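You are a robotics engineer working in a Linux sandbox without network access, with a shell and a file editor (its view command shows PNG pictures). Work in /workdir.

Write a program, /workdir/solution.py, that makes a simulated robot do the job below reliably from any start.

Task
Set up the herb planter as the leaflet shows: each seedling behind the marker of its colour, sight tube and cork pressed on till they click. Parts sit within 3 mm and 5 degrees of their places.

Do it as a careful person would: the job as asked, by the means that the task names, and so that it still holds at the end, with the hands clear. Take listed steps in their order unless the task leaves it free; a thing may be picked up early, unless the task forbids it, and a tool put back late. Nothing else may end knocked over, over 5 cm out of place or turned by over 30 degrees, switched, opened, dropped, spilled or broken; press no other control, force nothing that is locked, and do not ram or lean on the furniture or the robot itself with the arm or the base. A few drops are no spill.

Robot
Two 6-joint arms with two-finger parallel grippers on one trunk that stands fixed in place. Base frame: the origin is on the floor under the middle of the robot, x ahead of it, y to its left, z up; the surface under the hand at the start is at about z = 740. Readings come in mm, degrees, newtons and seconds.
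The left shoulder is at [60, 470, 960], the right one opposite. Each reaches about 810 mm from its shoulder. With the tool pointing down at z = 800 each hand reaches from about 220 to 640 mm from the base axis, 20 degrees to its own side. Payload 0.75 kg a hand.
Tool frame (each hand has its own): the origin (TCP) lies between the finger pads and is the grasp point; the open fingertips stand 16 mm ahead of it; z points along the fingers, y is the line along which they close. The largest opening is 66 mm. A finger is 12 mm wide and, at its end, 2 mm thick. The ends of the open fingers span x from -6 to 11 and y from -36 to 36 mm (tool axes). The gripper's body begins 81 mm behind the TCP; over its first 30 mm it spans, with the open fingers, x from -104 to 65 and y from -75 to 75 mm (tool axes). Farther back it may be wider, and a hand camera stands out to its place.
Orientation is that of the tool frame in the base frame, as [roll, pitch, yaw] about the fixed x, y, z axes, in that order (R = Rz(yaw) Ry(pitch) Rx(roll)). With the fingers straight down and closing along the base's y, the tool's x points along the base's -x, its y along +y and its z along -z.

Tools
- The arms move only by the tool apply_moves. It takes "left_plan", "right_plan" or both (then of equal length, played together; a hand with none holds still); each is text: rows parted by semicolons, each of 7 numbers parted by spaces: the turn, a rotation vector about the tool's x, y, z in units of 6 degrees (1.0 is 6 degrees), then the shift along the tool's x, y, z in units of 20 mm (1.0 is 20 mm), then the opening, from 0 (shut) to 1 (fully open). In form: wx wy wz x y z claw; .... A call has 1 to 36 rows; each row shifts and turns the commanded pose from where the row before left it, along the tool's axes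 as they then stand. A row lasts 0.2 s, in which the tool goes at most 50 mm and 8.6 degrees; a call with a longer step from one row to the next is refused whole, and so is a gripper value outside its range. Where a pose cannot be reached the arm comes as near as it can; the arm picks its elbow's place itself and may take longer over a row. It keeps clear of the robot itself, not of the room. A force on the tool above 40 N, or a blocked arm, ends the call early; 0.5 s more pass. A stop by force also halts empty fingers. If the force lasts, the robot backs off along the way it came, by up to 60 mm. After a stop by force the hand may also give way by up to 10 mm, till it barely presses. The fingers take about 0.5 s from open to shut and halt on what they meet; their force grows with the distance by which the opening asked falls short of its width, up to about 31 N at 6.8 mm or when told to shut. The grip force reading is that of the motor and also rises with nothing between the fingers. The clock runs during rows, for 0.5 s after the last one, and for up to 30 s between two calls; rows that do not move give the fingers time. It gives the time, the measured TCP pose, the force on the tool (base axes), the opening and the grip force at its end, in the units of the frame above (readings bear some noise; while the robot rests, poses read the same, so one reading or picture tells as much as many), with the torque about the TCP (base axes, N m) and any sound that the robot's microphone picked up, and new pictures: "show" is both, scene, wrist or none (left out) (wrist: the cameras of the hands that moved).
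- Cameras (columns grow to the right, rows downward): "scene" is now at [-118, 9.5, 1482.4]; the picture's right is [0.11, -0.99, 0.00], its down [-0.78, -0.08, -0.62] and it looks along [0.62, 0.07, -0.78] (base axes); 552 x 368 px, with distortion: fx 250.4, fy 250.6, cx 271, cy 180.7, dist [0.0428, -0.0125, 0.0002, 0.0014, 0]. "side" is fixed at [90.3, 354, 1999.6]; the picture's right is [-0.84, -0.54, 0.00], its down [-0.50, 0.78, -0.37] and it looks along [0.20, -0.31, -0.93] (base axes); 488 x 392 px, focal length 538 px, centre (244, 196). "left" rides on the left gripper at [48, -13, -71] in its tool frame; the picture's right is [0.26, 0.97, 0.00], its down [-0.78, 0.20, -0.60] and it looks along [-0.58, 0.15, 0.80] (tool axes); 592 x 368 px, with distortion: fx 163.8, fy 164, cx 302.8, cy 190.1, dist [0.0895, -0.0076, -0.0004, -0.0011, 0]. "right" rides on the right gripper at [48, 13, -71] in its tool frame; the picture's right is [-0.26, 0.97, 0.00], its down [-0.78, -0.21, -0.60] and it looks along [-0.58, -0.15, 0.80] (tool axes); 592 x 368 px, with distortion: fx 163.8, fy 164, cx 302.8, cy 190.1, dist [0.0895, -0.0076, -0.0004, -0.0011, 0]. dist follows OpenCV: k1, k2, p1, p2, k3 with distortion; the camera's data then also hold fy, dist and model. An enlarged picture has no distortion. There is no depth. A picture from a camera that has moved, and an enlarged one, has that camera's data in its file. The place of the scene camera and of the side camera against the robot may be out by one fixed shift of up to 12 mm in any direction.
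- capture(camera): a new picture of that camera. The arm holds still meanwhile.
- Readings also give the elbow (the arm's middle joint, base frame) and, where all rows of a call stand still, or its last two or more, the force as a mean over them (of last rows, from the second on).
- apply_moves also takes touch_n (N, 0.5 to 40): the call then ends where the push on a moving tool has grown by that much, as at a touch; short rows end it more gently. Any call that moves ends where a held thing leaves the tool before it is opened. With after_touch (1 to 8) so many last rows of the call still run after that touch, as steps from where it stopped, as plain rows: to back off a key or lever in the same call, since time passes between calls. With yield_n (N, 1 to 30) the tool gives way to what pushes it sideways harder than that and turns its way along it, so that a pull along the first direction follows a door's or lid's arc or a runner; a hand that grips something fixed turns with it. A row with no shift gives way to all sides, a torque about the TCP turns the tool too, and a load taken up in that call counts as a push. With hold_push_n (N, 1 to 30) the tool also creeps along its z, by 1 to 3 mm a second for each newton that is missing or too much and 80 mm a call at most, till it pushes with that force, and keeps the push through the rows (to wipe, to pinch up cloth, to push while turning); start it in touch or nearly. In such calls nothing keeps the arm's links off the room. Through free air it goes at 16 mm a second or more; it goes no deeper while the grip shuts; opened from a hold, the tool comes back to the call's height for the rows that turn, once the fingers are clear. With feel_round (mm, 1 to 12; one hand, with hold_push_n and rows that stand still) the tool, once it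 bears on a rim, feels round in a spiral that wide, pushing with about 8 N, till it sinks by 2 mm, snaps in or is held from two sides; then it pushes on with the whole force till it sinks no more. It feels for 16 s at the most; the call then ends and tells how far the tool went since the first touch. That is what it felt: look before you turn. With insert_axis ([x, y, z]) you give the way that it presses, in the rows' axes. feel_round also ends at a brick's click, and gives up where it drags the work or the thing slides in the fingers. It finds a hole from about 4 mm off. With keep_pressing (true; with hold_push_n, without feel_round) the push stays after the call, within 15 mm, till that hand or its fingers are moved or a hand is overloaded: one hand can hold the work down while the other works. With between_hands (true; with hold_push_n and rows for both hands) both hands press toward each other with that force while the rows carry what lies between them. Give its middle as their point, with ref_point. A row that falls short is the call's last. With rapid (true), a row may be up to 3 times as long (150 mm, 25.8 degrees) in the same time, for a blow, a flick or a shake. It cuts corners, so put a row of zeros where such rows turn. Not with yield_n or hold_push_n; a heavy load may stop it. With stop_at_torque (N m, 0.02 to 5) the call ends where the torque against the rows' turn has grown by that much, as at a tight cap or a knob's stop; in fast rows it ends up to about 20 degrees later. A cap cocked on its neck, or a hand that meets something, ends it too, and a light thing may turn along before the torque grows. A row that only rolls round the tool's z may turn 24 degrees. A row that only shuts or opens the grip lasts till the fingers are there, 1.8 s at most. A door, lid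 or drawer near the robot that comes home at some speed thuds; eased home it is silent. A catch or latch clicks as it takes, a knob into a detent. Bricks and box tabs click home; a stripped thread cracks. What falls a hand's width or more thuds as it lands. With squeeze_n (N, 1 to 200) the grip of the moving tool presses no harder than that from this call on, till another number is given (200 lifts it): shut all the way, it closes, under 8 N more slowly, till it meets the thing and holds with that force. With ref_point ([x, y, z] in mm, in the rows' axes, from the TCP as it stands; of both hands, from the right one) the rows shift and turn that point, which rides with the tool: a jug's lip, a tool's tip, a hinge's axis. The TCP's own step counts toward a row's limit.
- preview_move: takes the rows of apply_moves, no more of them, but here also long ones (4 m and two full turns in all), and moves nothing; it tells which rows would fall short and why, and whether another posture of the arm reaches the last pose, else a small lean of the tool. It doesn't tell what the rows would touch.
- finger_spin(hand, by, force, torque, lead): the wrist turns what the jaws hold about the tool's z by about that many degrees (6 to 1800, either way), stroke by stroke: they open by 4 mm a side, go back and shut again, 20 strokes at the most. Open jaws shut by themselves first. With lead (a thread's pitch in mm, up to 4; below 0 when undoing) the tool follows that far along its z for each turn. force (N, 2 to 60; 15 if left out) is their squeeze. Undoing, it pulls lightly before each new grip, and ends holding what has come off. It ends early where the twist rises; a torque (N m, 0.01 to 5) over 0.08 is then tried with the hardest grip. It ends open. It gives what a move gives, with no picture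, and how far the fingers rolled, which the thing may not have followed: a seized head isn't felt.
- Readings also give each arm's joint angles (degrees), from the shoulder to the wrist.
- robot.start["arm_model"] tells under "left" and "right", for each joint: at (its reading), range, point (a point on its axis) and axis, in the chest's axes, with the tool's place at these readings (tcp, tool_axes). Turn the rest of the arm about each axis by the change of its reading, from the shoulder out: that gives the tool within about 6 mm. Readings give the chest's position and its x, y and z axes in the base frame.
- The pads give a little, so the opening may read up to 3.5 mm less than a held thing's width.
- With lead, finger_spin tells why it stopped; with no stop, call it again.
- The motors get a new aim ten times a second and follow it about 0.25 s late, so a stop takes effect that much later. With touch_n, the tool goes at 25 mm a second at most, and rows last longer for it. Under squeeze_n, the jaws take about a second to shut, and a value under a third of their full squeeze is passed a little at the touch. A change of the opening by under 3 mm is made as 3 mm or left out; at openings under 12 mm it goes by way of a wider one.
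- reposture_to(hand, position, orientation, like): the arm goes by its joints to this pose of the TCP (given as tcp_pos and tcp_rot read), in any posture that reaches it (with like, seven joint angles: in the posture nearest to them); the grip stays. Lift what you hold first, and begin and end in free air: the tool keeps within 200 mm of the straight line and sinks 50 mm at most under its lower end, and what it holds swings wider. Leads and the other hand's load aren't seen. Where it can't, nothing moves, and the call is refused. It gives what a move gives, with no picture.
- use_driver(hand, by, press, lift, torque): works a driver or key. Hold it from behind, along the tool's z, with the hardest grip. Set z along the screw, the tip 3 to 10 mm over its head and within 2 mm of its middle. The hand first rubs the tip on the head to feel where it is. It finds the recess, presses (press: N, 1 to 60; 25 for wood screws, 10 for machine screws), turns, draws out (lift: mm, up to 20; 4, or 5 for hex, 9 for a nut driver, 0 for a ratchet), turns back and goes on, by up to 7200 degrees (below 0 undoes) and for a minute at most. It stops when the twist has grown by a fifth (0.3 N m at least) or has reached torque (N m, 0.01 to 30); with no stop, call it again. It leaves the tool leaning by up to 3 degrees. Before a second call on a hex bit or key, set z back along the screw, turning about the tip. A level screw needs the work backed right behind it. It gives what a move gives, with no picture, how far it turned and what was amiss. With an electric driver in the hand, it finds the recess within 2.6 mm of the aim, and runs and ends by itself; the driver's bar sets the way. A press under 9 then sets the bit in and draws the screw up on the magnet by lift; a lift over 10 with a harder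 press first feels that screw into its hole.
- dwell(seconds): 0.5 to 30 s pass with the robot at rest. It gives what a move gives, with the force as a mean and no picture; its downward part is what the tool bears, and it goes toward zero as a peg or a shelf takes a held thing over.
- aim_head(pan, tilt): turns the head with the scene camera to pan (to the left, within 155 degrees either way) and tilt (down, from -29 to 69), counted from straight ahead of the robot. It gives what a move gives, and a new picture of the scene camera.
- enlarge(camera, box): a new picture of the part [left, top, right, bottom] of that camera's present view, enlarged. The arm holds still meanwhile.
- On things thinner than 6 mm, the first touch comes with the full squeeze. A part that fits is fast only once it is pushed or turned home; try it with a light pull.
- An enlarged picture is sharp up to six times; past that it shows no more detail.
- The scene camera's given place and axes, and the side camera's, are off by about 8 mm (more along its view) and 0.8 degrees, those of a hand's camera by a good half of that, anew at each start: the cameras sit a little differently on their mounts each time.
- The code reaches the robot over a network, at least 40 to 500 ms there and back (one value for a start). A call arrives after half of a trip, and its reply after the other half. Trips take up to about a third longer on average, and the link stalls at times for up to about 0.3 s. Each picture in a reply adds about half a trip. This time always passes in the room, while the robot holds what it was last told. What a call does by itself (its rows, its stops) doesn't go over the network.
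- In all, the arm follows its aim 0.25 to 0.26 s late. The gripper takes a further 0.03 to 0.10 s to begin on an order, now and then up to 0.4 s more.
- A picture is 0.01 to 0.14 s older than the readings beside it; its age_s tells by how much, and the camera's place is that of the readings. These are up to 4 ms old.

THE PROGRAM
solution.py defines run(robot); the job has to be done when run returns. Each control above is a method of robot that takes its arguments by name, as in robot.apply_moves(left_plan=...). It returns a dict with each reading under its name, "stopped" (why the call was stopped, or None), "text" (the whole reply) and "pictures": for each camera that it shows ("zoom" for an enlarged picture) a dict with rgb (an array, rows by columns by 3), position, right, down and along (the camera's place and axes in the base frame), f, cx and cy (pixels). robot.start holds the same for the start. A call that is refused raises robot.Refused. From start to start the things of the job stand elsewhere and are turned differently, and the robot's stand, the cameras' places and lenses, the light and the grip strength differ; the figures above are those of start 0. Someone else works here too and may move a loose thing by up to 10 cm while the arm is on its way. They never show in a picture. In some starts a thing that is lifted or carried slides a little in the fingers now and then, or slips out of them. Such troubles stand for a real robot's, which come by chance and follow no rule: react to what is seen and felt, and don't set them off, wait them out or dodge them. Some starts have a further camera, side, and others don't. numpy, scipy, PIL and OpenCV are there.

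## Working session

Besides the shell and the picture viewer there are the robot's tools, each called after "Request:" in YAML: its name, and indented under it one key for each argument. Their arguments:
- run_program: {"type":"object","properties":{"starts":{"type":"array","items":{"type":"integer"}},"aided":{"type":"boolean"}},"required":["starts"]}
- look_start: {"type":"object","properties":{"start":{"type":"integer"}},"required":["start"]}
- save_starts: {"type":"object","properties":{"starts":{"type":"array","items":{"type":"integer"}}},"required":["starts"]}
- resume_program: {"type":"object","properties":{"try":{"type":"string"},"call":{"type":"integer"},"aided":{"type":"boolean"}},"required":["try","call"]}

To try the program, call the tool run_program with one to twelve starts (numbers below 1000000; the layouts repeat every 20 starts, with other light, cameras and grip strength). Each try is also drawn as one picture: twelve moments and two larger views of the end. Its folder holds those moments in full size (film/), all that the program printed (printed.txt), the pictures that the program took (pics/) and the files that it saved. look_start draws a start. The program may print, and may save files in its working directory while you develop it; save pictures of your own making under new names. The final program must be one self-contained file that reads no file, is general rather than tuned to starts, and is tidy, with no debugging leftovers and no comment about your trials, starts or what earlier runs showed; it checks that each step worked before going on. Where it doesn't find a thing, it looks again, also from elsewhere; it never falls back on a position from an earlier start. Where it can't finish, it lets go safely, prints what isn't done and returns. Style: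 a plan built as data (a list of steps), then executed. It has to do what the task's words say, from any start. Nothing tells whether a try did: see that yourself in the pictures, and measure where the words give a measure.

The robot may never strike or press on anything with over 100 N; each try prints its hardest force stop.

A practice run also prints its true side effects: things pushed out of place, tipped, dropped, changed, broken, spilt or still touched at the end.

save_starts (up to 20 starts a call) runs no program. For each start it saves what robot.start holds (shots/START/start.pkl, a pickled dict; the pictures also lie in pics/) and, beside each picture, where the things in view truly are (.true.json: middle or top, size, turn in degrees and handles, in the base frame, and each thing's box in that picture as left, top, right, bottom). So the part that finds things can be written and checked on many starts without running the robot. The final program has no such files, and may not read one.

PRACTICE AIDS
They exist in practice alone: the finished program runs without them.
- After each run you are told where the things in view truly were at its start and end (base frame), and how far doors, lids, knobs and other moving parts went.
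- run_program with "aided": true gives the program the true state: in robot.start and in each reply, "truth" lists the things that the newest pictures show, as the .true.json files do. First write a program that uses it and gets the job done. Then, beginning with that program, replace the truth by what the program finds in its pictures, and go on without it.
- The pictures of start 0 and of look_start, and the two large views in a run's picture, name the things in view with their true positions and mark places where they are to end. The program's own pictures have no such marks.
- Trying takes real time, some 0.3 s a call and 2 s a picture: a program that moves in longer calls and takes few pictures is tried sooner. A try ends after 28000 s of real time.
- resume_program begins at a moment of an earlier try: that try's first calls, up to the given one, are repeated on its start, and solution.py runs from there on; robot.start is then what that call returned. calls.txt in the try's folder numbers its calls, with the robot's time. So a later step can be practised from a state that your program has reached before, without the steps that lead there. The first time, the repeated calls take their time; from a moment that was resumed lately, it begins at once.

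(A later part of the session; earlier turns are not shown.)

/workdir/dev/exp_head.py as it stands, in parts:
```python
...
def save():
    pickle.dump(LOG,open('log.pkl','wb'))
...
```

Request:
run_program:
  starts: [801,803,805,806,808,810,811,812,813,814,817,819]

```text
start 801: the program ran to its end; ended at 940 s after 617 calls; force stops 0; side effects: none; picture: runs/056_start801/film.png
truly, at the start (base frame, mm): level float middle [390.0, 195.0, 785.0], turned -90.0 degrees; bamboo deck middle [394.0, -5.0, 763.0], turned -90.0 degrees; slotted plant pot middle [305.0, 190.0, 771.0], turned -90.0 degrees; basil seedling middle [305.0, -123.0, 790.0], turned -90.0 degrees; basil marker middle [530.0, -210.0, 779.0], turned -90.0 degrees; slotted plant pot middle [305.0, 107.0, 771.0], turned -90.0 degrees; chives seedling middle [305.0, -193.0, 797.0], turned -90.0 degrees; chives marker middle [390.0, -210.0, 779.0], turned -90.0 degrees; slotted plant pot middle [305.0, 24.0, 771.0], turned -90.0 degrees; parsley seedling middle [305.0, -53.0, 787.0], turned -90.0 degrees; parsley marker middle [460.0, -210.0, 779.0], turned -90.0 degrees; clear sight tube middle [535.0, 195.0, 774.0], turned -90.0 degrees; cork stopper middle [465.0, 197.0, 765.0], turned -90.0 degrees; potting board middle [430.0, -5.0, 754.0], turned -90.0 degrees; blue planter trough middle [503.0, -5.0, 777.0], turned -90.0 degrees; knurled gland nut middle [333.0, -325.0, 747.0], turned -90.0 degrees
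truly, at the end (base frame, mm): level float middle [510.0, 118.0, 792.0], turned -91.0 degrees; bamboo deck middle [510.0, -5.0, 807.0], turned -90.0 degrees; slotted plant pot middle [510.0, 65.0, 805.0], turned -109.0 degrees; basil seedling middle [511.0, 64.0, 828.0], turned -84.0 degrees; basil marker middle [465.0, 65.0, 807.0], turned -89.0 degrees; slotted plant pot middle [511.0, -5.0, 805.0], turned -110.0 degrees; chives seedling middle [511.0, -6.0, 835.0], turned -35.0 degrees; chives marker middle [466.0, -5.0, 807.0], turned -90.0 degrees; slotted plant pot middle [510.0, -74.0, 805.0], turned -101.0 degrees; parsley seedling middle [510.0, -73.0, 825.0], turned -101.0 degrees; parsley marker middle [466.0, -75.0, 807.0], turned -90.0 degrees; clear sight tube middle [510.0, 118.0, 835.0], turned -98.0 degrees; cork stopper middle [510.0, -128.0, 813.0], turned -175.0 degrees; knurled gland nut middle [333.0, -325.0, 747.0], turned -90.0 degrees; knurled gland nut middle [402.0, -325.0, 747.0], turned -90.0 degrees; green index cap middle [312.0, -502.0, 747.0], turned -90.0 degrees
The planter is set up.

start 803: the program ran to its end; ended at 1060 s after 613 calls; force stops 0; side effects: none; picture: runs/056_start803/film.png
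truly, at the start (base frame, mm): level float middle [390.0, 145.0, 785.0], turned -90.0 degrees; bamboo deck middle [394.0, -55.0, 763.0], turned -90.0 degrees; slotted plant pot middle [305.0, 140.0, 771.0], turned -90.0 degrees; basil seedling middle [305.0, -173.0, 790.0], turned -90.0 degrees; basil marker middle [530.0, -260.0, 779.0], turned -90.0 degrees; slotted plant pot middle [305.0, 57.0, 771.0], turned -90.0 degrees; chives seedling middle [305.0, -243.0, 797.0], turned -90.0 degrees; chives marker middle [390.0, -260.0, 779.0], turned -90.0 degrees; slotted plant pot middle [305.0, -26.0, 771.0], turned -90.0 degrees; parsley seedling middle [305.0, -103.0, 787.0], turned -90.0 degrees; parsley marker middle [460.0, -260.0, 779.0], turned -90.0 degrees; clear sight tube middle [535.0, 145.0, 774.0], turned -90.0 degrees; cork stopper middle [465.0, 147.0, 765.0], turned -90.0 degrees; knurled gland nut middle [402.0, -375.0, 747.0], turned -90.0 degrees; knurled gland nut middle [471.0, -375.0, 747.0], turned -90.0 degrees; gauze strainer middle [534.0, -372.0, 768.0], turned -90.0 degrees
truly, at the end (base frame, mm): level float middle [510.0, 68.0, 792.0], turned -84.0 degrees; bamboo deck middle [510.0, -55.0, 807.0], turned -90.0 degrees; slotted plant pot middle [510.0, 14.0, 805.0], turned -100.0 degrees; basil seedling middle [510.0, 14.0, 828.0], turned -105.0 degrees; basil marker middle [466.0, 14.0, 807.0], turned -90.0 degrees; slotted plant pot middle [510.0, -55.0, 805.0], turned -111.0 degrees; chives seedling middle [510.0, -54.0, 835.0], turned -35.0 degrees; chives marker middle [466.0, -56.0, 807.0], turned -90.0 degrees; slotted plant pot middle [511.0, -125.0, 805.0], turned -90.0 degrees; parsley seedling middle [511.0, -125.0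, 825.0], turned -106.0 degrees; parsley marker middle [466.0, -126.0, 807.0], turned -90.0 degrees; clear sight tube middle [509.0, 68.0, 835.0], turned -100.0 degrees; cork stopper middle [510.0, -178.0, 813.0], turned -175.0 degrees; knurled gland nut middle [333.0, -375.0, 747.0], turned -90.0 degrees; knurled gland nut middle [402.0, -375.0, 747.0], turned -90.0 degrees; knurled gland nut middle [471.0, -375.0, 747.0], turned -90.0 degrees
Trouble: the right camera does not show the pot where it was
The planter is set up.

start 805: the program ran to its end; ended at 968 s after 620 calls; force stops 0; side effects: none; picture: runs/056_start805/film.png
truly, at the start (base frame, mm): level float middle [390.0, 195.0, 785.0], turned -90.0 degrees; bamboo deck middle [394.0, -5.0, 763.0], turned -90.0 degrees; slotted plant pot middle [305.0, 190.0, 771.0], turned -90.0 degrees; basil seedling middle [305.0, -123.0, 790.0], turned -90.0 degrees; basil marker middle [530.0, -210.0, 779.0], turned -90.0 degrees; slotted plant pot middle [305.0, 107.0, 771.0], turned -90.0 degrees; chives seedling middle [305.0, -193.0, 797.0], turned -90.0 degrees; chives marker middle [390.0, -210.0, 779.0], turned -90.0 degrees; slotted plant pot middle [305.0, 24.0, 771.0], turned -90.0 degrees; parsley seedling middle [305.0, -53.0, 787.0], turned -90.0 degrees; parsley marker middle [460.0, -210.0, 779.0], turned -90.0 degrees; clear sight tube middle [535.0, 195.0, 774.0], turned -90.0 degrees; cork stopper middle [465.0, 197.0, 765.0], turned -90.0 degrees; potting board middle [430.0, -5.0, 754.0], turned -90.0 degrees; blue planter trough middle [503.0, -5.0, 777.0], turned -90.0 degrees; knurled gland nut middle [333.0, -325.0, 747.0], turned -90.0 degrees
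truly, at the end (base frame, mm): level float middle [510.0, 119.0, 792.0], turned -109.0 degrees; bamboo deck middle [511.0, -6.0, 807.0], turned -90.0 degrees; slotted plant pot middle [511.0, 64.0, 805.0], turned -62.0 degrees; basil seedling middle [511.0, 64.0, 828.0], turned -90.0 degrees; basil marker middle [466.0, 65.0, 807.0], turned -90.0 degrees; slotted plant pot middle [510.0, -6.0, 805.0], turned -112.0 degrees; chives seedling middle [510.0, -7.0, 835.0], turned -24.0 degrees; chives marker middle [466.0, -5.0, 807.0], turned -90.0 degrees; slotted plant pot middle [511.0, -76.0, 805.0], turned -103.0 degrees; parsley seedling middle [512.0, -76.0, 825.0], turned -103.0 degrees; parsley marker middle [466.0, -75.0, 807.0], turned -90.0 degrees; clear sight tube middle [511.0, 117.0, 835.0], turned -90.0 degrees; cork stopper middle [511.0, -129.0, 813.0], turned -166.0 degrees; knurled gland nut middle [333.0, -325.0, 747.0], turned -90.0 degrees; green index cap middle [312.0, -502.0, 747.0], turned -90.0 degrees; knurled gland nut middle [402.0, -325.0, 747.0], turned -90.0 degrees
The planter is set up.

start 806: the program ran to its end; ended at 1269 s after 738 calls; force stops 0; side effects: none; picture: runs/056_start806/film.png
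truly, at the start (base frame, mm): level float middle [490.0, 245.0, 785.0], turned -90.0 degrees; bamboo deck middle [494.0, 45.0, 763.0], turned -90.0 degrees; slotted plant pot middle [405.0, 240.0, 771.0], turned -90.0 degrees; basil seedling middle [405.0, -73.0, 790.0], turned -90.0 degrees; basil marker middle [630.0, -160.0, 779.0], turned -90.0 degrees; slotted plant pot middle [405.0, 157.0, 771.0], turned -90.0 degrees; chives seedling middle [405.0, -143.0, 797.0], turned -90.0 degrees; chives marker middle [490.0, -160.0, 779.0], turned -90.0 degrees; slotted plant pot middle [405.0, 74.0, 771.0], turned -90.0 degrees; parsley seedling middle [405.0, -3.0, 787.0], turned -90.0 degrees; parsley marker middle [560.0, -160.0, 779.0], turned -90.0 degrees; clear sight tube middle [635.0, 245.0, 774.0], turned -90.0 degrees; cork stopper middle [565.0, 247.0, 765.0], turned -90.0 degrees; knurled gland nut middle [433.0, -275.0, 747.0], turned -90.0 degrees; knurled gland nut middle [502.0, -275.0, 747.0], turned -90.0 degrees; potting board middle [530.0, 45.0, 754.0], turned -90.0 degrees
truly, at the end (base frame, mm): level float middle [609.0, 167.0, 792.0], turned -79.0 degrees; bamboo deck middle [608.0, 44.0, 807.0], turned -90.0 degrees; slotted plant pot middle [608.0, 113.0, 805.0], turned -64.0 degrees; basil seedling middle [609.0, 113.0, 828.0], turned -93.0 degrees; basil marker middle [565.0, 114.0, 807.0], turned 90.0 degrees; slotted plant pot middle [608.0, 44.0, 805.0], turned -13.0 degrees; chives seedling middle [608.0, 43.0, 835.0], turned -55.0 degrees; chives marker middle [565.0, 44.0, 807.0], turned -90.0 degrees; slotted plant pot middle [609.0, -26.0, 805.0], turned -47.0 degrees; parsley seedling middle [609.0, -26.0, 825.0],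 turned -45.0 degrees; parsley marker middle [564.0, -25.0, 807.0], turned -90.0 degrees; clear sight tube middle [608.0, 167.0, 835.0], turned -91.0 degrees; cork stopper middle [608.0, -79.0, 813.0], turned -165.0 degrees; green index cap middle [412.0, -452.0, 747.0], turned -90.0 degrees; red index cap middle [412.0, -512.0, 747.0], turned -90.0 degrees; knurled gland nut middle [433.0, -275.0, 747.0], turned -90.0 degrees
Trouble: the basil marker has slipped out of the left hand
The planter is set up.

start 808: the program ran to its end; ended at 1152 s after 604 calls; force stops 0; side effects: none; picture: runs/056_start808/film.png
truly, at the start (base frame, mm): level float middle [440.0, 145.0, 785.0], turned -90.0 degrees; bamboo deck middle [444.0, -55.0, 763.0], turned -90.0 degrees; slotted plant pot middle [355.0, 140.0, 771.0], turned -90.0 degrees; basil seedling middle [355.0, -173.0, 790.0], turned -90.0 degrees; basil marker middle [580.0, -260.0, 779.0], turned -90.0 degrees; slotted plant pot middle [355.0, 57.0, 771.0], turned -90.0 degrees; chives seedling middle [355.0, -243.0, 797.0], turned -90.0 degrees; chives marker middle [440.0, -260.0, 779.0], turned -90.0 degrees; slotted plant pot middle [355.0, -26.0, 771.0], turned -90.0 degrees; parsley seedling middle [355.0, -103.0, 787.0], turned -90.0 degrees; parsley marker middle [510.0, -260.0, 779.0], turned -90.0 degrees; clear sight tube middle [585.0, 145.0, 774.0], turned -90.0 degrees; cork stopper middle [515.0, 147.0, 765.0], turned -90.0 degrees; potting board middle [480.0, -55.0, 754.0], turned -90.0 degrees; blue planter trough middle [553.0, -55.0, 777.0], turned -90.0 degrees; knurled gland nut middle [383.0, -375.0, 747.0], turned -90.0 degrees
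truly, at the end (base frame, mm): level float middle [560.0, 68.0, 792.0], turned -61.0 degrees; bamboo deck middle [559.0, -55.0, 807.0], turned -90.0 degrees; slotted plant pot middle [559.0, 15.0, 805.0], turned -111.0 degrees; basil seedling middle [559.0, 15.0, 828.0], turned -95.0 degrees; basil marker middle [516.0, 15.0, 807.0], turned -90.0 degrees; slotted plant pot middle [560.0, -55.0, 805.0], turned -120.0 degrees; chives seedling middle [560.0, -54.0, 835.0], turned -175.0 degrees; chives marker middle [516.0, -55.0, 807.0], turned -90.0 degrees; slotted plant pot middle [560.0, -125.0, 805.0], turned -90.0 degrees; parsley seedling middle [560.0, -125.0, 825.0], turned -106.0 degrees; parsley marker middle [515.0, -125.0, 807.0], turned -89.0 degrees; clear sight tube middle [559.0, 68.0, 835.0], turned -90.0 degrees; cork stopper middle [560.0, -178.0, 813.0], turned 176.0 degrees; knurled gland nut middle [383.0, -375.0, 747.0], turned -90.0 degrees; knurled gland nut middle [452.0, -375.0, 747.0], turned -90.0 degrees; green index cap middle [362.0, -552.0, 747.0], turned -90.0 degrees
The planter is set up.

start 810: the program ran to its end; ended at 939 s after 608 calls; force stops 0; side effects: none; picture: runs/056_start810/film.png
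truly, at the start (base frame, mm): level float middle [440.0, 245.0, 785.0], turned -90.0 degrees; bamboo deck middle [444.0, 45.0, 763.0], turned -90.0 degrees; slotted plant pot middle [355.0, 240.0, 771.0], turned -90.0 degrees; basil seedling middle [355.0, -73.0, 790.0], turned -90.0 degrees; basil marker middle [580.0, -160.0, 779.0], turned -90.0 degrees; slotted plant pot middle [355.0, 157.0, 771.0], turned -90.0 degrees; chives seedling middle [355.0, -143.0, 797.0], turned -90.0 degrees; chives marker middle [440.0, -160.0, 779.0], turned -90.0 degrees; slotted plant pot middle [355.0, 74.0, 771.0], turned -90.0 degrees; parsley seedling middle [355.0, -3.0, 787.0], turned -90.0 degrees; parsley marker middle [510.0, -160.0, 779.0], turned -90.0 degrees; clear sight tube middle [585.0, 245.0, 774.0], turned -90.0 degrees; cork stopper middle [515.0, 247.0, 765.0], turned -90.0 degrees; potting board middle [480.0, 45.0, 754.0], turned -90.0 degrees; knurled gland nut middle [383.0, -275.0, 747.0], turned -90.0 degrees; knurled gland nut middle [452.0, -275.0, 747.0], turned -90.0 degrees
truly, at the end (base frame, mm): level float middle [561.0, 168.0, 792.0], turned -91.0 degrees; bamboo deck middle [560.0, 46.0, 807.0], turned -90.0 degrees; slotted plant pot middle [561.0, 115.0, 805.0], turned -60.0 degrees; basil seedling middle [560.0, 115.0, 828.0], turned -84.0 degrees; basil marker middle [516.0, 115.0, 807.0], turned -93.0 degrees; slotted plant pot middle [560.0, 46.0, 805.0], turned -41.0 degrees; chives seedling middle [561.0, 46.0, 835.0], turned -39.0 degrees; chives marker middle [516.0, 46.0, 807.0], turned -90.0 degrees; slotted plant pot middle [561.0, -24.0, 805.0], turned -45.0 degrees; parsley seedling middle [561.0, -24.0, 825.0],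 turned -64.0 degrees; parsley marker middle [515.0, -24.0, 807.0], turned -89.0 degrees; clear sight tube middle [561.0, 169.0, 835.0], turned -98.0 degrees; cork stopper middle [560.0, -77.0, 813.0], turned -168.0 degrees; green index cap middle [362.0, -452.0, 747.0], turned -90.0 degrees; red index cap middle [362.0, -512.0, 747.0], turned -90.0 degrees; knurled gland nut middle [383.0, -275.0, 747.0], turned -90.0 degrees
The planter is set up.

start 811: the program ran to its end; ended at 1221 s after 727 calls; force stops 0; side effects: none; picture: runs/056_start811/film.png
truly, at the start (base frame, mm): level float middle [440.0, 195.0, 785.0], turned -90.0 degrees; bamboo deck middle [444.0, -5.0, 763.0], turned -90.0 degrees; slotted plant pot middle [355.0, 190.0, 771.0], turned -90.0 degrees; basil seedling middle [355.0, -123.0, 790.0], turned -90.0 degrees; basil marker middle [580.0, -210.0, 779.0], turned -90.0 degrees; slotted plant pot middle [355.0, 107.0, 771.0], turned -90.0 degrees; chives seedling middle [355.0, -193.0, 797.0], turned -90.0 degrees; chives marker middle [440.0, -210.0, 779.0], turned -90.0 degrees; slotted plant pot middle [355.0, 24.0, 771.0], turned -90.0 degrees; parsley seedling middle [355.0, -53.0, 787.0], turned -90.0 degrees; parsley marker middle [510.0, -210.0, 779.0], turned -90.0 degrees; clear sight tube middle [585.0, 195.0, 774.0], turned -90.0 degrees; cork stopper middle [515.0, 197.0, 765.0], turned -90.0 degrees; potting board middle [480.0, -5.0, 754.0], turned -90.0 degrees; knurled gland nut middle [383.0, -325.0, 747.0], turned -90.0 degrees; blue planter trough middle [553.0, -5.0, 777.0], turned -90.0 degrees
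truly, at the end (base frame, mm): level float middle [561.0, 117.0, 792.0], turned -91.0 degrees; bamboo deck middle [560.0, -6.0, 807.0], turned -90.0 degrees; slotted plant pot middle [561.0, 64.0, 805.0], turned -61.0 degrees; basil seedling middle [561.0, 64.0, 828.0], turned -89.0 degrees; basil marker middle [515.0, 65.0, 807.0], turned -91.0 degrees; slotted plant pot middle [561.0, -6.0, 805.0], turned -119.0 degrees; chives seedling middle [561.0, -6.0, 835.0], turned -44.0 degrees; chives marker middle [516.0, -6.0, 807.0], turned -90.0 degrees; slotted plant pot middle [560.0, -75.0, 805.0], turned -47.0 degrees; parsley seedling middle [561.0, -74.0, 825.0], turned -64.0 degrees; parsley marker middle [516.0, -76.0, 807.0], turned -89.0 degrees; clear sight tube middle [560.0, 117.0, 835.0], turned -94.0 degrees; cork stopper middle [559.0, -129.0, 813.0], turned -179.0 degrees; knurled gland nut middle [383.0, -325.0, 747.0], turned -90.0 degrees; green index cap middle [362.0, -502.0, 747.0], turned -90.0 degrees; red index cap middle [362.0, -562.0, 747.0], turned -90.0 degrees
Trouble: the pot has slipped out of the right hand
The planter is set up.

start 812: the program ran to its end; ended at 1015 s after 643 calls; force stops 0; side effects: none; picture: runs/056_start812/film.png
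truly, at the start (base frame, mm): level float middle [440.0, 245.0, 785.0], turned -90.0 degrees; bamboo deck middle [444.0, 45.0, 763.0], turned -90.0 degrees; slotted plant pot middle [355.0, 240.0, 771.0], turned -90.0 degrees; basil seedling middle [355.0, -73.0, 790.0], turned -90.0 degrees; basil marker middle [580.0, -160.0, 779.0], turned -90.0 degrees; slotted plant pot middle [355.0, 157.0, 771.0], turned -90.0 degrees; chives seedling middle [355.0, -143.0, 797.0], turned -90.0 degrees; chives marker middle [440.0, -160.0, 779.0], turned -90.0 degrees; slotted plant pot middle [355.0, 74.0, 771.0], turned -90.0 degrees; parsley seedling middle [355.0, -3.0, 787.0], turned -90.0 degrees; parsley marker middle [510.0, -160.0, 779.0], turned -90.0 degrees; clear sight tube middle [585.0, 245.0, 774.0], turned -90.0 degrees; cork stopper middle [515.0, 247.0, 765.0], turned -90.0 degrees; potting board middle [480.0, 45.0, 754.0], turned -90.0 degrees; knurled gland nut middle [383.0, -275.0, 747.0], turned -90.0 degrees; blue planter trough middle [553.0, 45.0, 777.0], turned -90.0 degrees
truly, at the end (base frame, mm): level float middle [560.0, 168.0, 792.0], turned -90.0 degrees; bamboo deck middle [560.0, 44.0, 807.0], turned -90.0 degrees; slotted plant pot middle [560.0, 115.0, 805.0], turned -135.0 degrees; basil seedling middle [560.0, 115.0, 828.0], turned -93.0 degrees; basil marker middle [516.0, 115.0, 807.0], turned -90.0 degrees; slotted plant pot middle [560.0, 44.0, 805.0], turned -140.0 degrees; chives seedling middle [560.0, 43.0, 835.0], turned -44.0 degrees; chives marker middle [516.0, 45.0, 807.0], turned -88.0 degrees; slotted plant pot middle [560.0, -26.0, 805.0], turned -49.0 degrees; parsley seedling middle [560.0, -25.0, 825.0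], turned -64.0 degrees; parsley marker middle [516.0, -26.0, 807.0], turned -90.0 degrees; clear sight tube middle [560.0, 167.0, 835.0], turned -100.0 degrees; cork stopper middle [560.0, -79.0, 813.0], turned -169.0 degrees; green index cap middle [362.0, -452.0, 747.0], turned -90.0 degrees; red index cap middle [362.0, -512.0, 747.0], turned -90.0 degrees; knurled gland nut middle [383.0, -275.0, 747.0], turned -90.0 degrees
The planter is set up.

start 813: the program ran to its end; ended at 1072 s after 605 calls; force stops 0; side effects: none; picture: runs/056_start813/film.png
truly, at the start (base frame, mm): level float middle [390.0, 145.0, 785.0], turned -90.0 degrees; bamboo deck middle [394.0, -55.0, 763.0], turned -90.0 degrees; slotted plant pot middle [305.0, 140.0, 771.0], turned -90.0 degrees; basil seedling middle [305.0, -173.0, 790.0], turned -90.0 degrees; basil marker middle [530.0, -260.0, 779.0], turned -90.0 degrees; slotted plant pot middle [305.0, 57.0, 771.0], turned -90.0 degrees; chives seedling middle [305.0, -243.0, 797.0], turned -90.0 degrees; chives marker middle [390.0, -260.0, 779.0], turned -90.0 degrees; slotted plant pot middle [305.0, -26.0, 771.0], turned -90.0 degrees; parsley seedling middle [305.0, -103.0, 787.0], turned -90.0 degrees; parsley marker middle [460.0, -260.0, 779.0], turned -90.0 degrees; clear sight tube middle [535.0, 145.0, 774.0], turned -90.0 degrees; cork stopper middle [465.0, 147.0, 765.0], turned -90.0 degrees; potting board middle [430.0, -55.0, 754.0], turned -90.0 degrees; knurled gland nut middle [333.0, -375.0, 747.0], turned -90.0 degrees; blue planter trough middle [503.0, -55.0, 777.0], turned -90.0 degrees
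truly, at the end (base frame, mm): level float middle [509.0, 68.0, 792.0], turned -89.0 degrees; bamboo deck middle [509.0, -55.0, 807.0], turned -90.0 degrees; slotted plant pot middle [509.0, 15.0, 805.0], turned -111.0 degrees; basil seedling middle [510.0, 14.0, 828.0], turned -94.0 degrees; basil marker middle [465.0, 14.0, 807.0], turned -89.0 degrees; slotted plant pot middle [509.0, -54.0, 805.0], turned -98.0 degrees; chives seedling middle [509.0, -54.0, 835.0], turned -45.0 degrees; chives marker middle [465.0, -56.0, 807.0], turned -90.0 degrees; slotted plant pot middle [510.0, -124.0, 805.0], turned -80.0 degrees; parsley seedling middle [510.0, -124.0, 825.0], turned -105.0 degrees; parsley marker middle [465.0, -125.0, 807.0], turned -90.0 degrees; clear sight tube middle [509.0, 68.0, 835.0], turned -100.0 degrees; cork stopper middle [509.0, -178.0, 813.0], turned -124.0 degrees; knurled gland nut middle [333.0, -375.0, 747.0], turned -90.0 degrees; knurled gland nut middle [402.0, -375.0, 747.0], turned -90.0 degrees; green index cap middle [312.0, -552.0, 747.0], turned -90.0 degrees
Trouble: the right camera does not show the pot where it was
The planter is set up.

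start 814: the program ran to its end; ended at 954 s after 574 calls; force stops 0; side effects: none; picture: runs/056_start814/film.png
truly, at the start (base frame, mm): level float middle [390.0, 95.0, 785.0], turned -90.0 degrees; bamboo deck middle [394.0, -105.0, 763.0], turned -90.0 degrees; slotted plant pot middle [305.0, 90.0, 771.0], turned -90.0 degrees; basil seedling middle [305.0, -223.0, 790.0], turned -90.0 degrees; basil marker middle [530.0, -310.0, 779.0], turned -90.0 degrees; slotted plant pot middle [305.0, 7.0, 771.0], turned -90.0 degrees; chives seedling middle [305.0, -293.0, 797.0], turned -90.0 degrees; chives marker middle [390.0, -310.0, 779.0], turned -90.0 degrees; slotted plant pot middle [305.0, -76.0, 771.0], turned -90.0 degrees; parsley seedling middle [305.0, -153.0, 787.0], turned -90.0 degrees; parsley marker middle [460.0, -310.0, 779.0], turned -90.0 degrees; clear sight tube middle [535.0, 95.0, 774.0], turned -90.0 degrees; cork stopper middle [465.0, 97.0, 765.0], turned -90.0 degrees; knurled gland nut middle [333.0, -425.0, 747.0], turned -90.0 degrees; knurled gland nut middle [402.0, -425.0, 747.0], turned -90.0 degrees; potting board middle [430.0, -105.0, 754.0], turned -90.0 degrees
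truly, at the end (base frame, mm): level float middle [510.0, 18.0, 792.0], turned -105.0 degrees; bamboo deck middle [511.0, -104.0, 807.0], turned -90.0 degrees; slotted plant pot middle [512.0, -34.0, 805.0], turned -112.0 degrees; basil seedling middle [512.0, -34.0, 828.0], turned -35.0 degrees; basil marker middle [466.0, -35.0, 807.0], turned -90.0 degrees; slotted plant pot middle [512.0, -104.0, 805.0], turned -107.0 degrees; chives seedling middle [511.0, -104.0, 835.0], turned -96.0 degrees; chives marker middle [466.0, -105.0, 807.0], turned -90.0 degrees; slotted plant pot middle [512.0, -174.0, 805.0], turned -88.0 degrees; parsley seedling middle [512.0, -173.0, 825.0], turned -105.0 degrees; parsley marker middle [467.0, -174.0, 807.0], turned -90.0 degrees; clear sight tube middle [511.0, 19.0, 835.0], turned -100.0 degrees; cork stopper middle [512.0, -227.0, 813.0], turned -19.0 degrees; knurled gland nut middle [333.0, -425.0, 747.0], turned -90.0 degrees; knurled gland nut middle [402.0, -425.0, 747.0], turned -90.0 degrees; knurled gland nut middle [471.0, -425.0, 747.0], turned -90.0 degrees
The planter is set up.

start 817: the program ran to its end; ended at 938 s after 587 calls; force stops 0; side effects: none; picture: runs/056_start817/film.png
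truly, at the start (base frame, mm): level float middle [390.0, 195.0, 785.0], turned -90.0 degrees; bamboo deck middle [394.0, -5.0, 763.0], turned -90.0 degrees; slotted plant pot middle [305.0, 190.0, 771.0], turned -90.0 degrees; basil seedling middle [305.0, -123.0, 790.0], turned -90.0 degrees; basil marker middle [530.0, -210.0, 779.0], turned -90.0 degrees; slotted plant pot middle [305.0, 107.0, 771.0], turned -90.0 degrees; chives seedling middle [305.0, -193.0, 797.0], turned -90.0 degrees; chives marker middle [390.0, -210.0, 779.0], turned -90.0 degrees; slotted plant pot middle [305.0, 24.0, 771.0], turned -90.0 degrees; parsley seedling middle [305.0, -53.0, 787.0], turned -90.0 degrees; parsley marker middle [460.0, -210.0, 779.0], turned -90.0 degrees; clear sight tube middle [535.0, 195.0, 774.0], turned -90.0 degrees; cork stopper middle [465.0, 197.0, 765.0], turned -90.0 degrees; knurled gland nut middle [333.0, -325.0, 747.0], turned -90.0 degrees; knurled gland nut middle [402.0, -325.0, 747.0], turned -90.0 degrees; potting board middle [430.0, -5.0, 754.0], turned -90.0 degrees
truly, at the end (base frame, mm): level float middle [510.0, 118.0, 792.0], turned -100.0 degrees; bamboo deck middle [510.0, -5.0, 807.0], turned -90.0 degrees; slotted plant pot middle [510.0, 64.0, 805.0], turned -121.0 degrees; basil seedling middle [511.0, 64.0, 828.0], turned -85.0 degrees; basil marker middle [466.0, 65.0, 807.0], turned -90.0 degrees; slotted plant pot middle [511.0, -5.0, 805.0], turned -111.0 degrees; chives seedling middle [511.0, -6.0, 835.0], turned -45.0 degrees; chives marker middle [465.0, -6.0, 807.0], turned -90.0 degrees; slotted plant pot middle [510.0, -75.0, 805.0], turned -99.0 degrees; parsley seedling middle [511.0, -75.0, 825.0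], turned -105.0 degrees; parsley marker middle [466.0, -75.0, 807.0], turned -90.0 degrees; clear sight tube middle [510.0, 118.0, 835.0], turned -101.0 degrees; cork stopper middle [510.0, -128.0, 813.0], turned -165.0 degrees; knurled gland nut middle [333.0, -325.0, 747.0], turned -90.0 degrees; green index cap middle [312.0, -502.0, 747.0], turned -90.0 degrees; knurled gland nut middle [402.0, -325.0, 747.0], turned -90.0 degrees
The planter is set up.

start 819: the program ran to its end; ended at 1220 s after 654 calls; force stops 0; side effects: none; picture: runs/056_start819/film.png
truly, at the start (base frame, mm): level float middle [440.0, 195.0, 785.0], turned -90.0 degrees; bamboo deck middle [444.0, -5.0, 763.0], turned -90.0 degrees; slotted plant pot middle [355.0, 190.0, 771.0], turned -90.0 degrees; basil seedling middle [355.0, -123.0, 790.0], turned -90.0 degrees; basil marker middle [580.0, -210.0, 779.0], turned -90.0 degrees; slotted plant pot middle [355.0, 107.0, 771.0], turned -90.0 degrees; chives seedling middle [355.0, -193.0, 797.0], turned -90.0 degrees; chives marker middle [440.0, -210.0, 779.0], turned -90.0 degrees; slotted plant pot middle [355.0, 24.0, 771.0], turned -90.0 degrees; parsley seedling middle [355.0, -53.0, 787.0], turned -90.0 degrees; parsley marker middle [510.0, -210.0, 779.0], turned -90.0 degrees; clear sight tube middle [585.0, 195.0, 774.0], turned -90.0 degrees; cork stopper middle [515.0, 197.0, 765.0], turned -90.0 degrees; knurled gland nut middle [383.0, -325.0, 747.0], turned -90.0 degrees; knurled gland nut middle [452.0, -325.0, 747.0], turned -90.0 degrees; potting board middle [480.0, -5.0, 754.0], turned -90.0 degrees
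truly, at the end (base frame, mm): level float middle [560.0, 118.0, 792.0], turned -90.0 degrees; bamboo deck middle [560.0, -5.0, 807.0], turned -90.0 degrees; slotted plant pot middle [560.0, 65.0, 805.0], turned -63.0 degrees; basil seedling middle [560.0, 64.0, 828.0], turned -85.0 degrees; basil marker middle [516.0, 65.0, 807.0], turned -92.0 degrees; slotted plant pot middle [561.0, -6.0, 805.0], turned -90.0 degrees; chives seedling middle [561.0, -6.0, 835.0], turned -50.0 degrees; chives marker middle [516.0, -5.0, 807.0], turned -89.0 degrees; slotted plant pot middle [560.0, -74.0, 805.0], turned -80.0 degrees; parsley seedling middle [561.0, -74.0, 825.0], turned -64.0 degrees; parsley marker middle [516.0, -75.0, 807.0], turned -90.0 degrees; clear sight tube middle [560.0, 118.0, 835.0], turned -99.0 degrees; cork stopper middle [560.0, -128.0, 813.0], turned -165.0 degrees; knurled gland nut middle [383.0, -325.0, 747.0], turned -90.0 degrees; green index cap middle [362.0, -502.0, 747.0], turned -90.0 degrees; knurled gland nut middle [452.0, -325.0, 747.0], turned -90.0 degrees
Trouble: the pot has slipped out of the left hand
The planter is set up.
```

View /workdir/runs/056_start806/film.png

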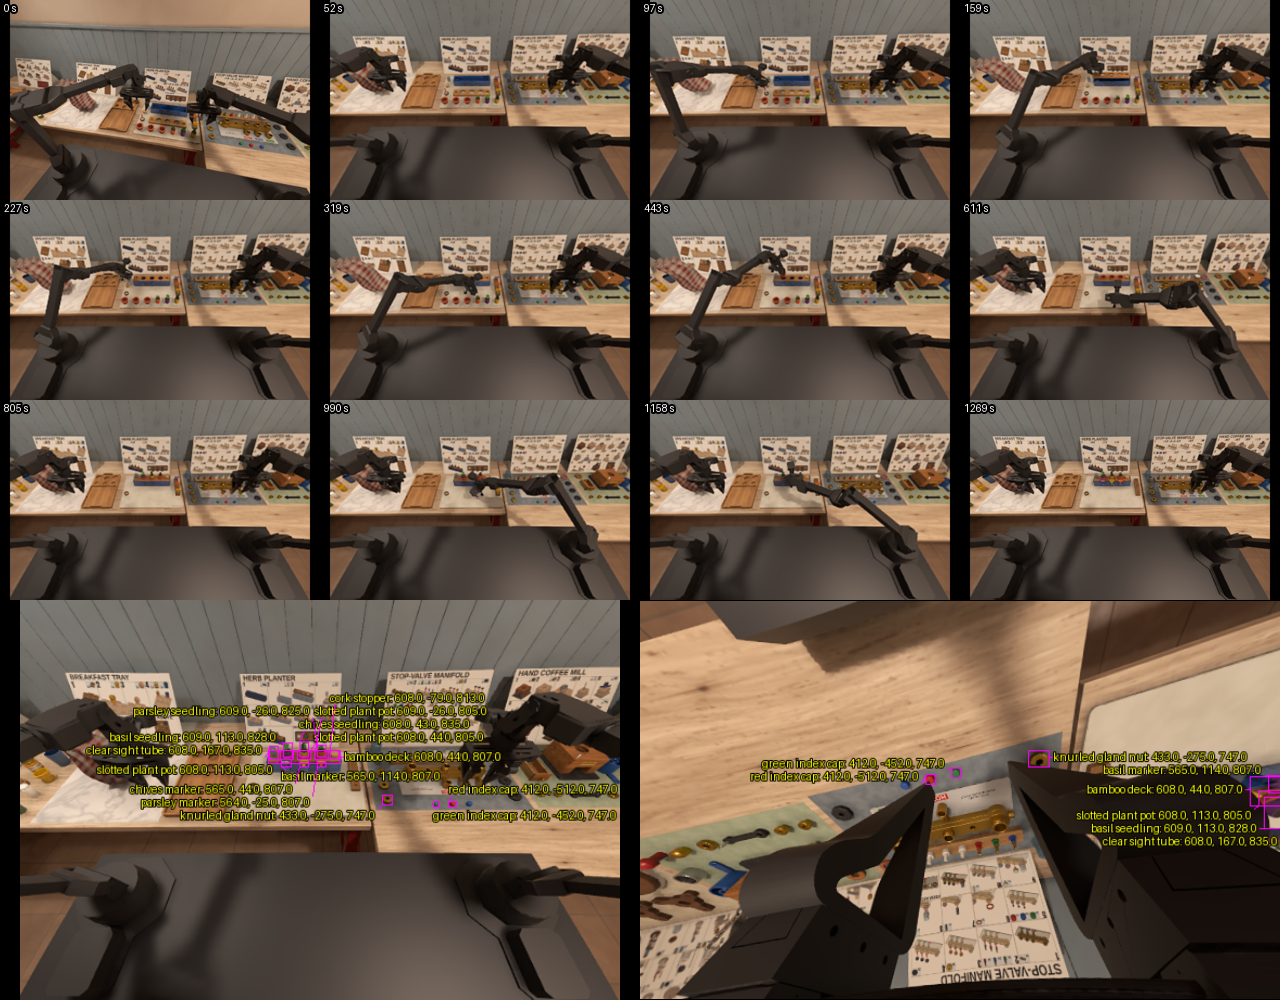

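```bash
cd /workdir && ls runs/056_start806/pics | grep png | tail -75 | tr '\n' ' '; grep -n -i "left the tool\|slip" runs/056_start806/calls.txt | head; cat src/55_reach.py
```

```text
601_scene.png 602_zoom.png 603_zoom.png 605_right.png 606_right.png 607_zoom.png 609_right.png 610_right.png 611_zoom.png 613_right.png 614_right.png 615_zoom.png 618_right.png 621_right.png 622_zoom.png 629_right.png 630_zoom.png 634_right.png 635_zoom.png 637_right.png 638_zoom.png 642_right.png 643_zoom.png 646_left.png 650_left.png 651_zoom.png 659_left.png 660_zoom.png 664_left.png 665_zoom.png 667_left.png 668_zoom.png 676_left.png 677_zoom.png 687_left.png 688_zoom.png 690_left.png 691_zoom.png 695_left.png 696_zoom.png 700_right.png 703_right.png 704_zoom.png 711_right.png 712_zoom.png 717_right.png 718_zoom.png 720_right.png 721_zoom.png 729_right.png 730_zoom.png 732_right.png 733_zoom.png 737_right.png 738_zoom.png 740_right.png 743_right.png 744_zoom.png 758_right.png 759_zoom.png 764_right.png 765_zoom.png 767_right.png 768_zoom.png 775_right.png 776_zoom.png 778_right.png 779_zoom.png 781_right.png 782_zoom.png 786_right.png 787_zoom.png 790_scene.png 791_zoom.png 792_zoom.png # ---------------------------------------------------------------------------------- reach

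PAD = np.array([2.0, 0.0, 12.0])
TIP = np.array([7.0, 0.0, 16.0])
LIFT = 28.0
HOVER = 10.0
SPARE = 13.0


def tool_axes(heading, tilt):
    """The tool's axes when its fingers point down, tilted out toward heading."""
    return turn([0, 0, heading]) @ turn([0, -tilt, 0]) @ np.diag([-1.0, 1, -1])


def wires(pairs, spacing):
    return np.vstack([np.linspace(a, b, int(norm(np.subtract(b, a)) / spacing) + 2)
                      for a, b in pairs])


def cage(low, high):
    corners = box_corners(low, high)
    return [(a, b) for a in corners for b in corners if (a < b).sum() == 1 and (a > b).sum() == 0]


FINGER = wires([((-6, 0, 16), (-26, 6.6, -50)), ((11, 0, 16), (12, 6.6, -50)),
                ((-6, 2.9, 16), (-26, 24, -50)), ((11, 2.9, 16), (21, 30, -50)),
                ((2, 2.9, 16), (0, 28, -50)), ((33, 6, -48), (33, 31, -48)),
                ((33, 6, -60), (33, 31, -60))], 3)
HOUSING = wires(cage((-30, -75, -111), (30, 75, -81)) + cage((-104, -35, -140), (-30, 35, -81))
                + cage((42, -25, -95), (65, 25, -65)) + cage((-35, -35, -200), (35, 35, -111)), 9)


def clearances(bench, points, others):
    """The least distance of the points from each of the other parts."""
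    gaps = []
    for other in others:
        shape, local = other.kind.shape, carry(inverse(other.pose), points)
        near = ((local > shape.low - 30) & (local < shape.high + 30)).all(axis=1)
        gaps.append(shape.clearance(local[near]).min() if near.any() else 30.0)
    return np.array(gaps + [(points[:, 2] - bench.board.pose[2, 3] + BOARD[2]).min()])


def housing_clearances(bench, tool, others):
    """As clearances, for the gripper's body, which also keeps off the leaflet and other kits."""
    points = carry(tool, HOUSING)
    local = carry(inverse(bench.board.pose), points)
    beside = np.maximum(local[:, 2] - 35, BOARD[1] + 20 - np.abs(local[:, 1]))
    behind = BOARD[0] + 35 + 0.15 * local[:, 2] - local[:, 0]
    return np.r_[clearances(bench, points, others), beside.min(), behind.min()]


def fingers_at(tool, gap):
    return carry(tool, np.vstack(finger_points(FINGER, gap)))


@dataclass(eq=False)
class Grip:
    """One hand on a part: the tool's pose in the part's frame and the part's width there.

    A grip that is already made has some leeway, in mm, against the limits of a planned one.
    """
    hand: Hand
    tool: np.ndarray
    width: float
    cost: float = 0.0
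    spare: float = SPARE
    leeway: float = 0.0

    @property
    def opening(self):
        return min(self.width + self.spare, Hand.WIDEST)


def rise_over(part, tool):
    """How far the tool rises from its grip till its fingertips are over the part."""
    top = carry(part.pose, box_corners(part.kind.shape.low, part.kind.shape.high))[:, 2].max()
    return top - carry(tool, FINGER)[:, 2].min() + 8


def grips_on(kind, hands):
    """Each way to hold a kind of part that stands upright. Fingers set awry reach in farther."""
    for hand, (y, width), heading, tilt in product(hands, kind.holds, kind.headings,
                                                   range(10, kind.tilt + 1, 5)):
        axes, farther = tool_axes(heading, tilt), abs(np.radians(heading)) * width / 2
        place = (farther, y, kind.low - (FINGER @ axes[2]).min()) - axes @ PAD * (1, 1, 0)
        yield Grip(hand, pose(place, axes), width,
                   ((tilt - 20) / 45) ** 2 + abs(heading) / 12 + abs(y) / 200)


def fallen_grips_on(kind, hands):
    """Each way to hold a kind of part that has fallen over. The fingertips may graze the ground."""
    for hand, (y, width), pitch, heading, tilt in product(hands, kind.holds, kind.falls, (0, 180),
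                                                          range(-35, 46, 10)):
        rest, axes = kind.shape.pitched(pitch), tool_axes(heading, tilt)
        place = carry(rest, (0, y, kind.low + 8)) - axes @ PAD
        place[2] = max(place[2], -(FINGER @ axes[2]).min())
        yield Grip(hand, inverse(rest) @ pose(place, axes), width, (tilt / 60) ** 2)


def pinches_on(part, hands):
    """Random ways to take a part from above, squarely, by whatever piece comes between the jaws."""
    random, shape = np.random.default_rng(), part.kind.shape
    points = carry(part.pose, shape.cloud(2))
    for hand in hands * 2000:
        spin = random.uniform(0, 360) if part.kind.round else random.choice((0, 180))
        across = part.pose[:3, :3] @ turn(spin * UP)[:, random.integers(3)] * random.choice((1, -1))
        along, tilt = unit(np.cross(UP, across)), random.uniform(-45, 45)
        axes = np.c_[along, across, np.cross(along, across)] @ turn([0, tilt, 0])
        place = random.choice(points) - axes @ PAD
        place[2] = max(place[2] - random.uniform(0, 9),
                       points[:, 2].min() - (FINGER @ axes[2]).min() + 15 * abs(across[2]))
        local = (points - place) @ axes
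        local = local[(np.abs(local[:, 0] - PAD[0]) < 7) & (local[:, 2] < TIP[2] - 2)]
        if len(local) < 4 or abs(across[2]) > 0.65:
            continue
        ends = local[[local[:, 1].argmin(), local[:, 1].argmax()]]
        tool = inverse(part.pose) @ pose(place + across * ends[:, 1].mean(), axes)
        skew, width, _ = np.abs(ends[1] - ends[0])
        bite = TIP[2] - ends[:, 2].max()
        grip = Grip(hand, tool, width, skew / 12 + 3 / bite + (tilt / 45) ** 2
                    + norm(carry(tool, PAD) - shape.middle) / 40, 9)
        if min(width, bite) > 3 and shape.clearance(fingers_at(tool, grip.opening)).min() > 2:
            yield grip


def touches_on(kind, hands):
    """Each way to set the shut fingertips on the top of a kind of part."""
    for hand, tilt in product(hands, range(5, 46, 5)):
        axes = tool_axes(0, tilt)
        yield Grip(hand, pose(kind.shape.high[2] * UP - axes @ TIP, axes), 0, (tilt / 30) ** 2, 0)


def posture_cost(grip, tool, rise):
    """Grows with a stretched arm, a straight or twisted wrist and a flat tool."""
    hand = grip.hand
    stretch = max(norm(hand.gauge.arm(raised(tool, height))) for height in (0, rise))
    if stretch > hand.LONGEST + grip.leeway:
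        return np.inf
    angles, limits = hand.gauge.posture(tool), hand.chain.limits
    spare = np.minimum(angles - limits[:, 0], limits[:, 1] - angles) / (5, 1, 1, 8, 8, 8)
    return np.exp((stretch - hand.LONGEST) / 10) + np.exp((18 - angles[4]) / 6) \
        + (angles[3] / 100) ** 2 + (angles[5] / 150) ** 2 + np.exp(4 - 2 * spare.min()) \
        + (max(128 - lean_of(tool), 0) / 10) ** 2


def crowding_cost(bench, part, grip, tool, graze):
    """Grows as the open fingers, raised by graze, or the gripper's body come near other things."""
    others = bench.known(part)
    fingers = clearances(bench, fingers_at(raised(tool, graze), grip.opening), others)
    housing = housing_clearances(bench, tool, others)
    if min(fingers.min() - 0.8, housing.min() - 5) < -grip.leeway:
        return np.inf
    return np.exp(-fingers / 2.5).sum() + 2 * np.exp(-housing / 6).sum()


def stances(bench, part, frame, grips, rise):
    """For each grip on the part at frame: its least cost, and the part's spin that gives that."""
    spins = yaws(0, 175, 10) if part.kind.round and abs(frame[2, 2]) > 0.7 else [np.eye(4)]
    table = dict.fromkeys(grips, (np.inf, None))
    for grip in table:
        for cost, spin in sorted(((posture_cost(grip, frame @ spin @ grip.tool, rise), spin)
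                                  for spin in spins), key=FIRST):
            if cost >= min(table[grip][0], 30):
                break
            cost += crowding_cost(bench, part, grip, frame @ spin @ grip.tool,
                                  3 if fallen(frame) else 1.4)
            table[grip] = min(table[grip], (cost, spin), key=FIRST)
    return table


def stops(bench, part, attitudes, berths=(), margin=12):
    """Steps to free places where the part could wait, each with the part's attitude there."""
    shape = part.kind.shape
    places = [(replace(step, name='stop'), np.eye(4)) for step in berths]
    places += [(Step('stop', part.name, 'board', tuple(spot), 5), attitude) for spot, attitude
               in product(sorted(lattice(np.eye(4), BOARD[:2] - 35, 45), key=norm), attitudes)]
    for step, attitude in places:
        frame = bench.seat(step) @ attitude
        others = bench.known(part, bench.board, bench.placed(step.base))
        edges = np.vstack([carry(other.pose, other.kind.shape.cloud())
                           for other in [bench.board, *others]])
        gaps = clearances(bench, carry(frame, shape.cloud()), others)[:-1]
        if min([*gaps, shape.clearance(carry(inverse(frame), edges)).min()]) > margin:
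            yield step, attitude


def next_carry(bench, hands, part, step):
    """The best carry toward the step's place, if any: straight there, or to a stop for a new grip.

    Returns the grip, the part's spin in it, the step that it ends with and the attitude there.
    """
    kind, holders = part.kind, [hand for hand in hands if hand.part is part]
    lying = fallen(part.last if holders else part.pose)
    grips = [*grips_on(kind, hands), *fallen_grips_on(kind, hands * int(lying))]
    rise = max(kind.shape.high[2] - kind.low + 7, LIFT)
    starts = {Grip(hand, inverse(hand.hold), hand.held_gap, leeway=3): (0, np.eye(4))
              for hand in holders} or stances(bench, part, part.pose, grips, rise)
    starts = {grip: start for grip, start in starts.items() if start[0] < np.inf}
    attitudes = [np.eye(4)] * kind.stands + [kind.shape.pitched(pitch, yaw) for pitch, yaw in
                                             product(kind.falls[:int(lying)], range(0, 360, 30))]
    places = stops(bench, part, attitudes, [] if kind.stands else bench.berths(part))
    best, rest = (np.inf, None), {}
    for tried, (place, attitude) in enumerate(chain([(step, np.eye(4))], places)):
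        if best[0] < 3.15 + 0.15 * tried or tried > 120 or not starts:
            break
        table = stances(bench, part, bench.seat(place) @ attitude, [*grips, *starts],
                        max(rise, place.clear + HOVER))
        onward = 2 + min(table[grip][0] + rest[grip] for grip in grips) if rest else 0
        costs = {grip: grip.cost + cost + onward for grip, (cost, _) in table.items()}
        rest = {grip: min(costs[grip], rest.get(grip, np.inf)) for grip in grips}
        for grip, (cost, spin) in starts.items():
            if cost + costs[grip] < best[0]:
                best = (cost + costs[grip], (grip, spin, place, attitude @ table[grip][1]))
    return best[1]


def righted(kind, axes):
    """These axes of a part, turned toward the nearest way in which it rests: fully, then less."""
    rests = [kind.shape.pitched(pitch) @ spin for pitch, spin
             in product((0,) * kind.stands + kind.falls, yaws(0, 180, 10 if kind.round else 180))]
    top = max((axes @ rest[2, :3] for rest in rests), key=lambda top: top[2])
    way = unit(np.cross(top, UP)) * np.degrees(np.arccos(min(top[2], 1)))
    return [turn(share * way) @ axes for share in (1, 0.7, 0.4, 0)]


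def way_out(bench, hands, part):
    """A pinch on a part that lies too awkwardly for a proper grip, and its pose in the open."""
    def cost(grip, frame):
        posture = grip.cost + posture_cost(grip, frame @ grip.tool, LIFT)
        return posture if posture > 9 else \
            posture + crowding_cost(bench, part, grip, frame @ grip.tool, 1)

    ranked = sorted(((cost(grip, part.pose), grip) for grip in pinches_on(part, hands)), key=FIRST)
    turned = righted(part.kind, (inverse(bench.board.pose) @ part.pose)[:3, :3])
    for margin, axes in product((26, 8), turned):
        attitudes = [raised(part.kind.shape.resting(turn(yaw * UP) @ axes), 3)
                     for yaw in (0, 45, -45, 90, -90)]
        frames = [bench.seat(step) @ attitude
                  for step, attitude in stops(bench, part, attitudes, margin=margin)]
        for (start, grip), frame in product(ranked[:12], frames):
            if start + cost(grip, frame) < 9:
                return grip, frame
    raise Trouble(f'no hand can get at the {part.name}')


def lift_for(bench, hand):
    """How far the hand has to rise for the part in it to come free."""
    points = carry(hand.pose @ hand.hold, hand.part.kind.shape.cloud())
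    return next((height for height in np.arange(LIFT, 90, 8)
                 if clearances(bench, points + height * UP, bench.known()).min() > 3), LIFT)


def within_reach(hand, frame):
    """The frame, drawn toward the shoulder till the arm reaches it."""
    while norm(hand.gauge.arm(frame)) > hand.LONGEST:
        frame = pose(frame[:3, 3] - 3 * unit(hand.gauge.arm(frame) * (1, 1, 0)), frame[:3, :3])
    return frame


def way_to(bench, hand, goal):
    """Three stretches of joint angles (up, across, down) that keep clear of all that is mapped."""
    others, ways = bench.known(), []

    def over(frame, height):
        return within_reach(hand, raised(frame, max(height - frame[2, 3], 0)))

    def gap(angles):
        tool = hand.gauge.pose(angles)
        points = fingers_at(tool, hand.gap if hand.part else max(hand.gap, hand.opening))
        if hand.part:
            points = np.vstack([points, carry(tool @ hand.hold, hand.part.kind.shape.cloud())])
        return min(clearances(bench, points, others).min(),
                   housing_clearances(bench, tool, others).min())

    lowest = min(hand.pose[2, 3], goal[2, 3])
    ends = max(6 - gap(hand.angles), 0)
    bows = (0, 0.3 * norm((goal - hand.pose)[:2, 3])) if hand.part else (0,)
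    for height, bow in product(np.arange(lowest + 10, lowest + 200, 20), bows):
        up = hand.line(hand.angles, over(hand.pose, height), 20)
        across = hand.swing(up[-1], over(goal, height), 30 if hand.part else 35, bow)
        down = hand.line(across[-1], goal, 15)
        between = [(a + b) / 2 for a, b in zip([up[-1], *across], across)]
        least = min(min(map(gap, across + between)) - 8, min(map(gap, up + down)) + ends)
        ways.append((least, [up, across, down]))
        if least > 5:
            break
    return max(ways, key=FIRST)[1]
```

```bash
cd /workdir && python3 - <<'P'
from PIL import Image, ImageDraw
d='runs/056_start806/pics/'
names=['792_zoom','691_zoom','696_zoom','651_zoom','607_zoom','787_zoom']
ims=[Image.open(d+n+'.png').convert('RGB').resize((592,380)) for n in names]
S=Image.new('RGB',(592*2,380*3))
for i,(im,n) in enumerate(zip(ims,names)):
    ImageDraw.Draw(im).text((4,4),n,fill='yellow'); S.paste(im,(592*(i%2),380*(i//2)))
S.save('dev/o.png')
P
```

```text
(no output)
```

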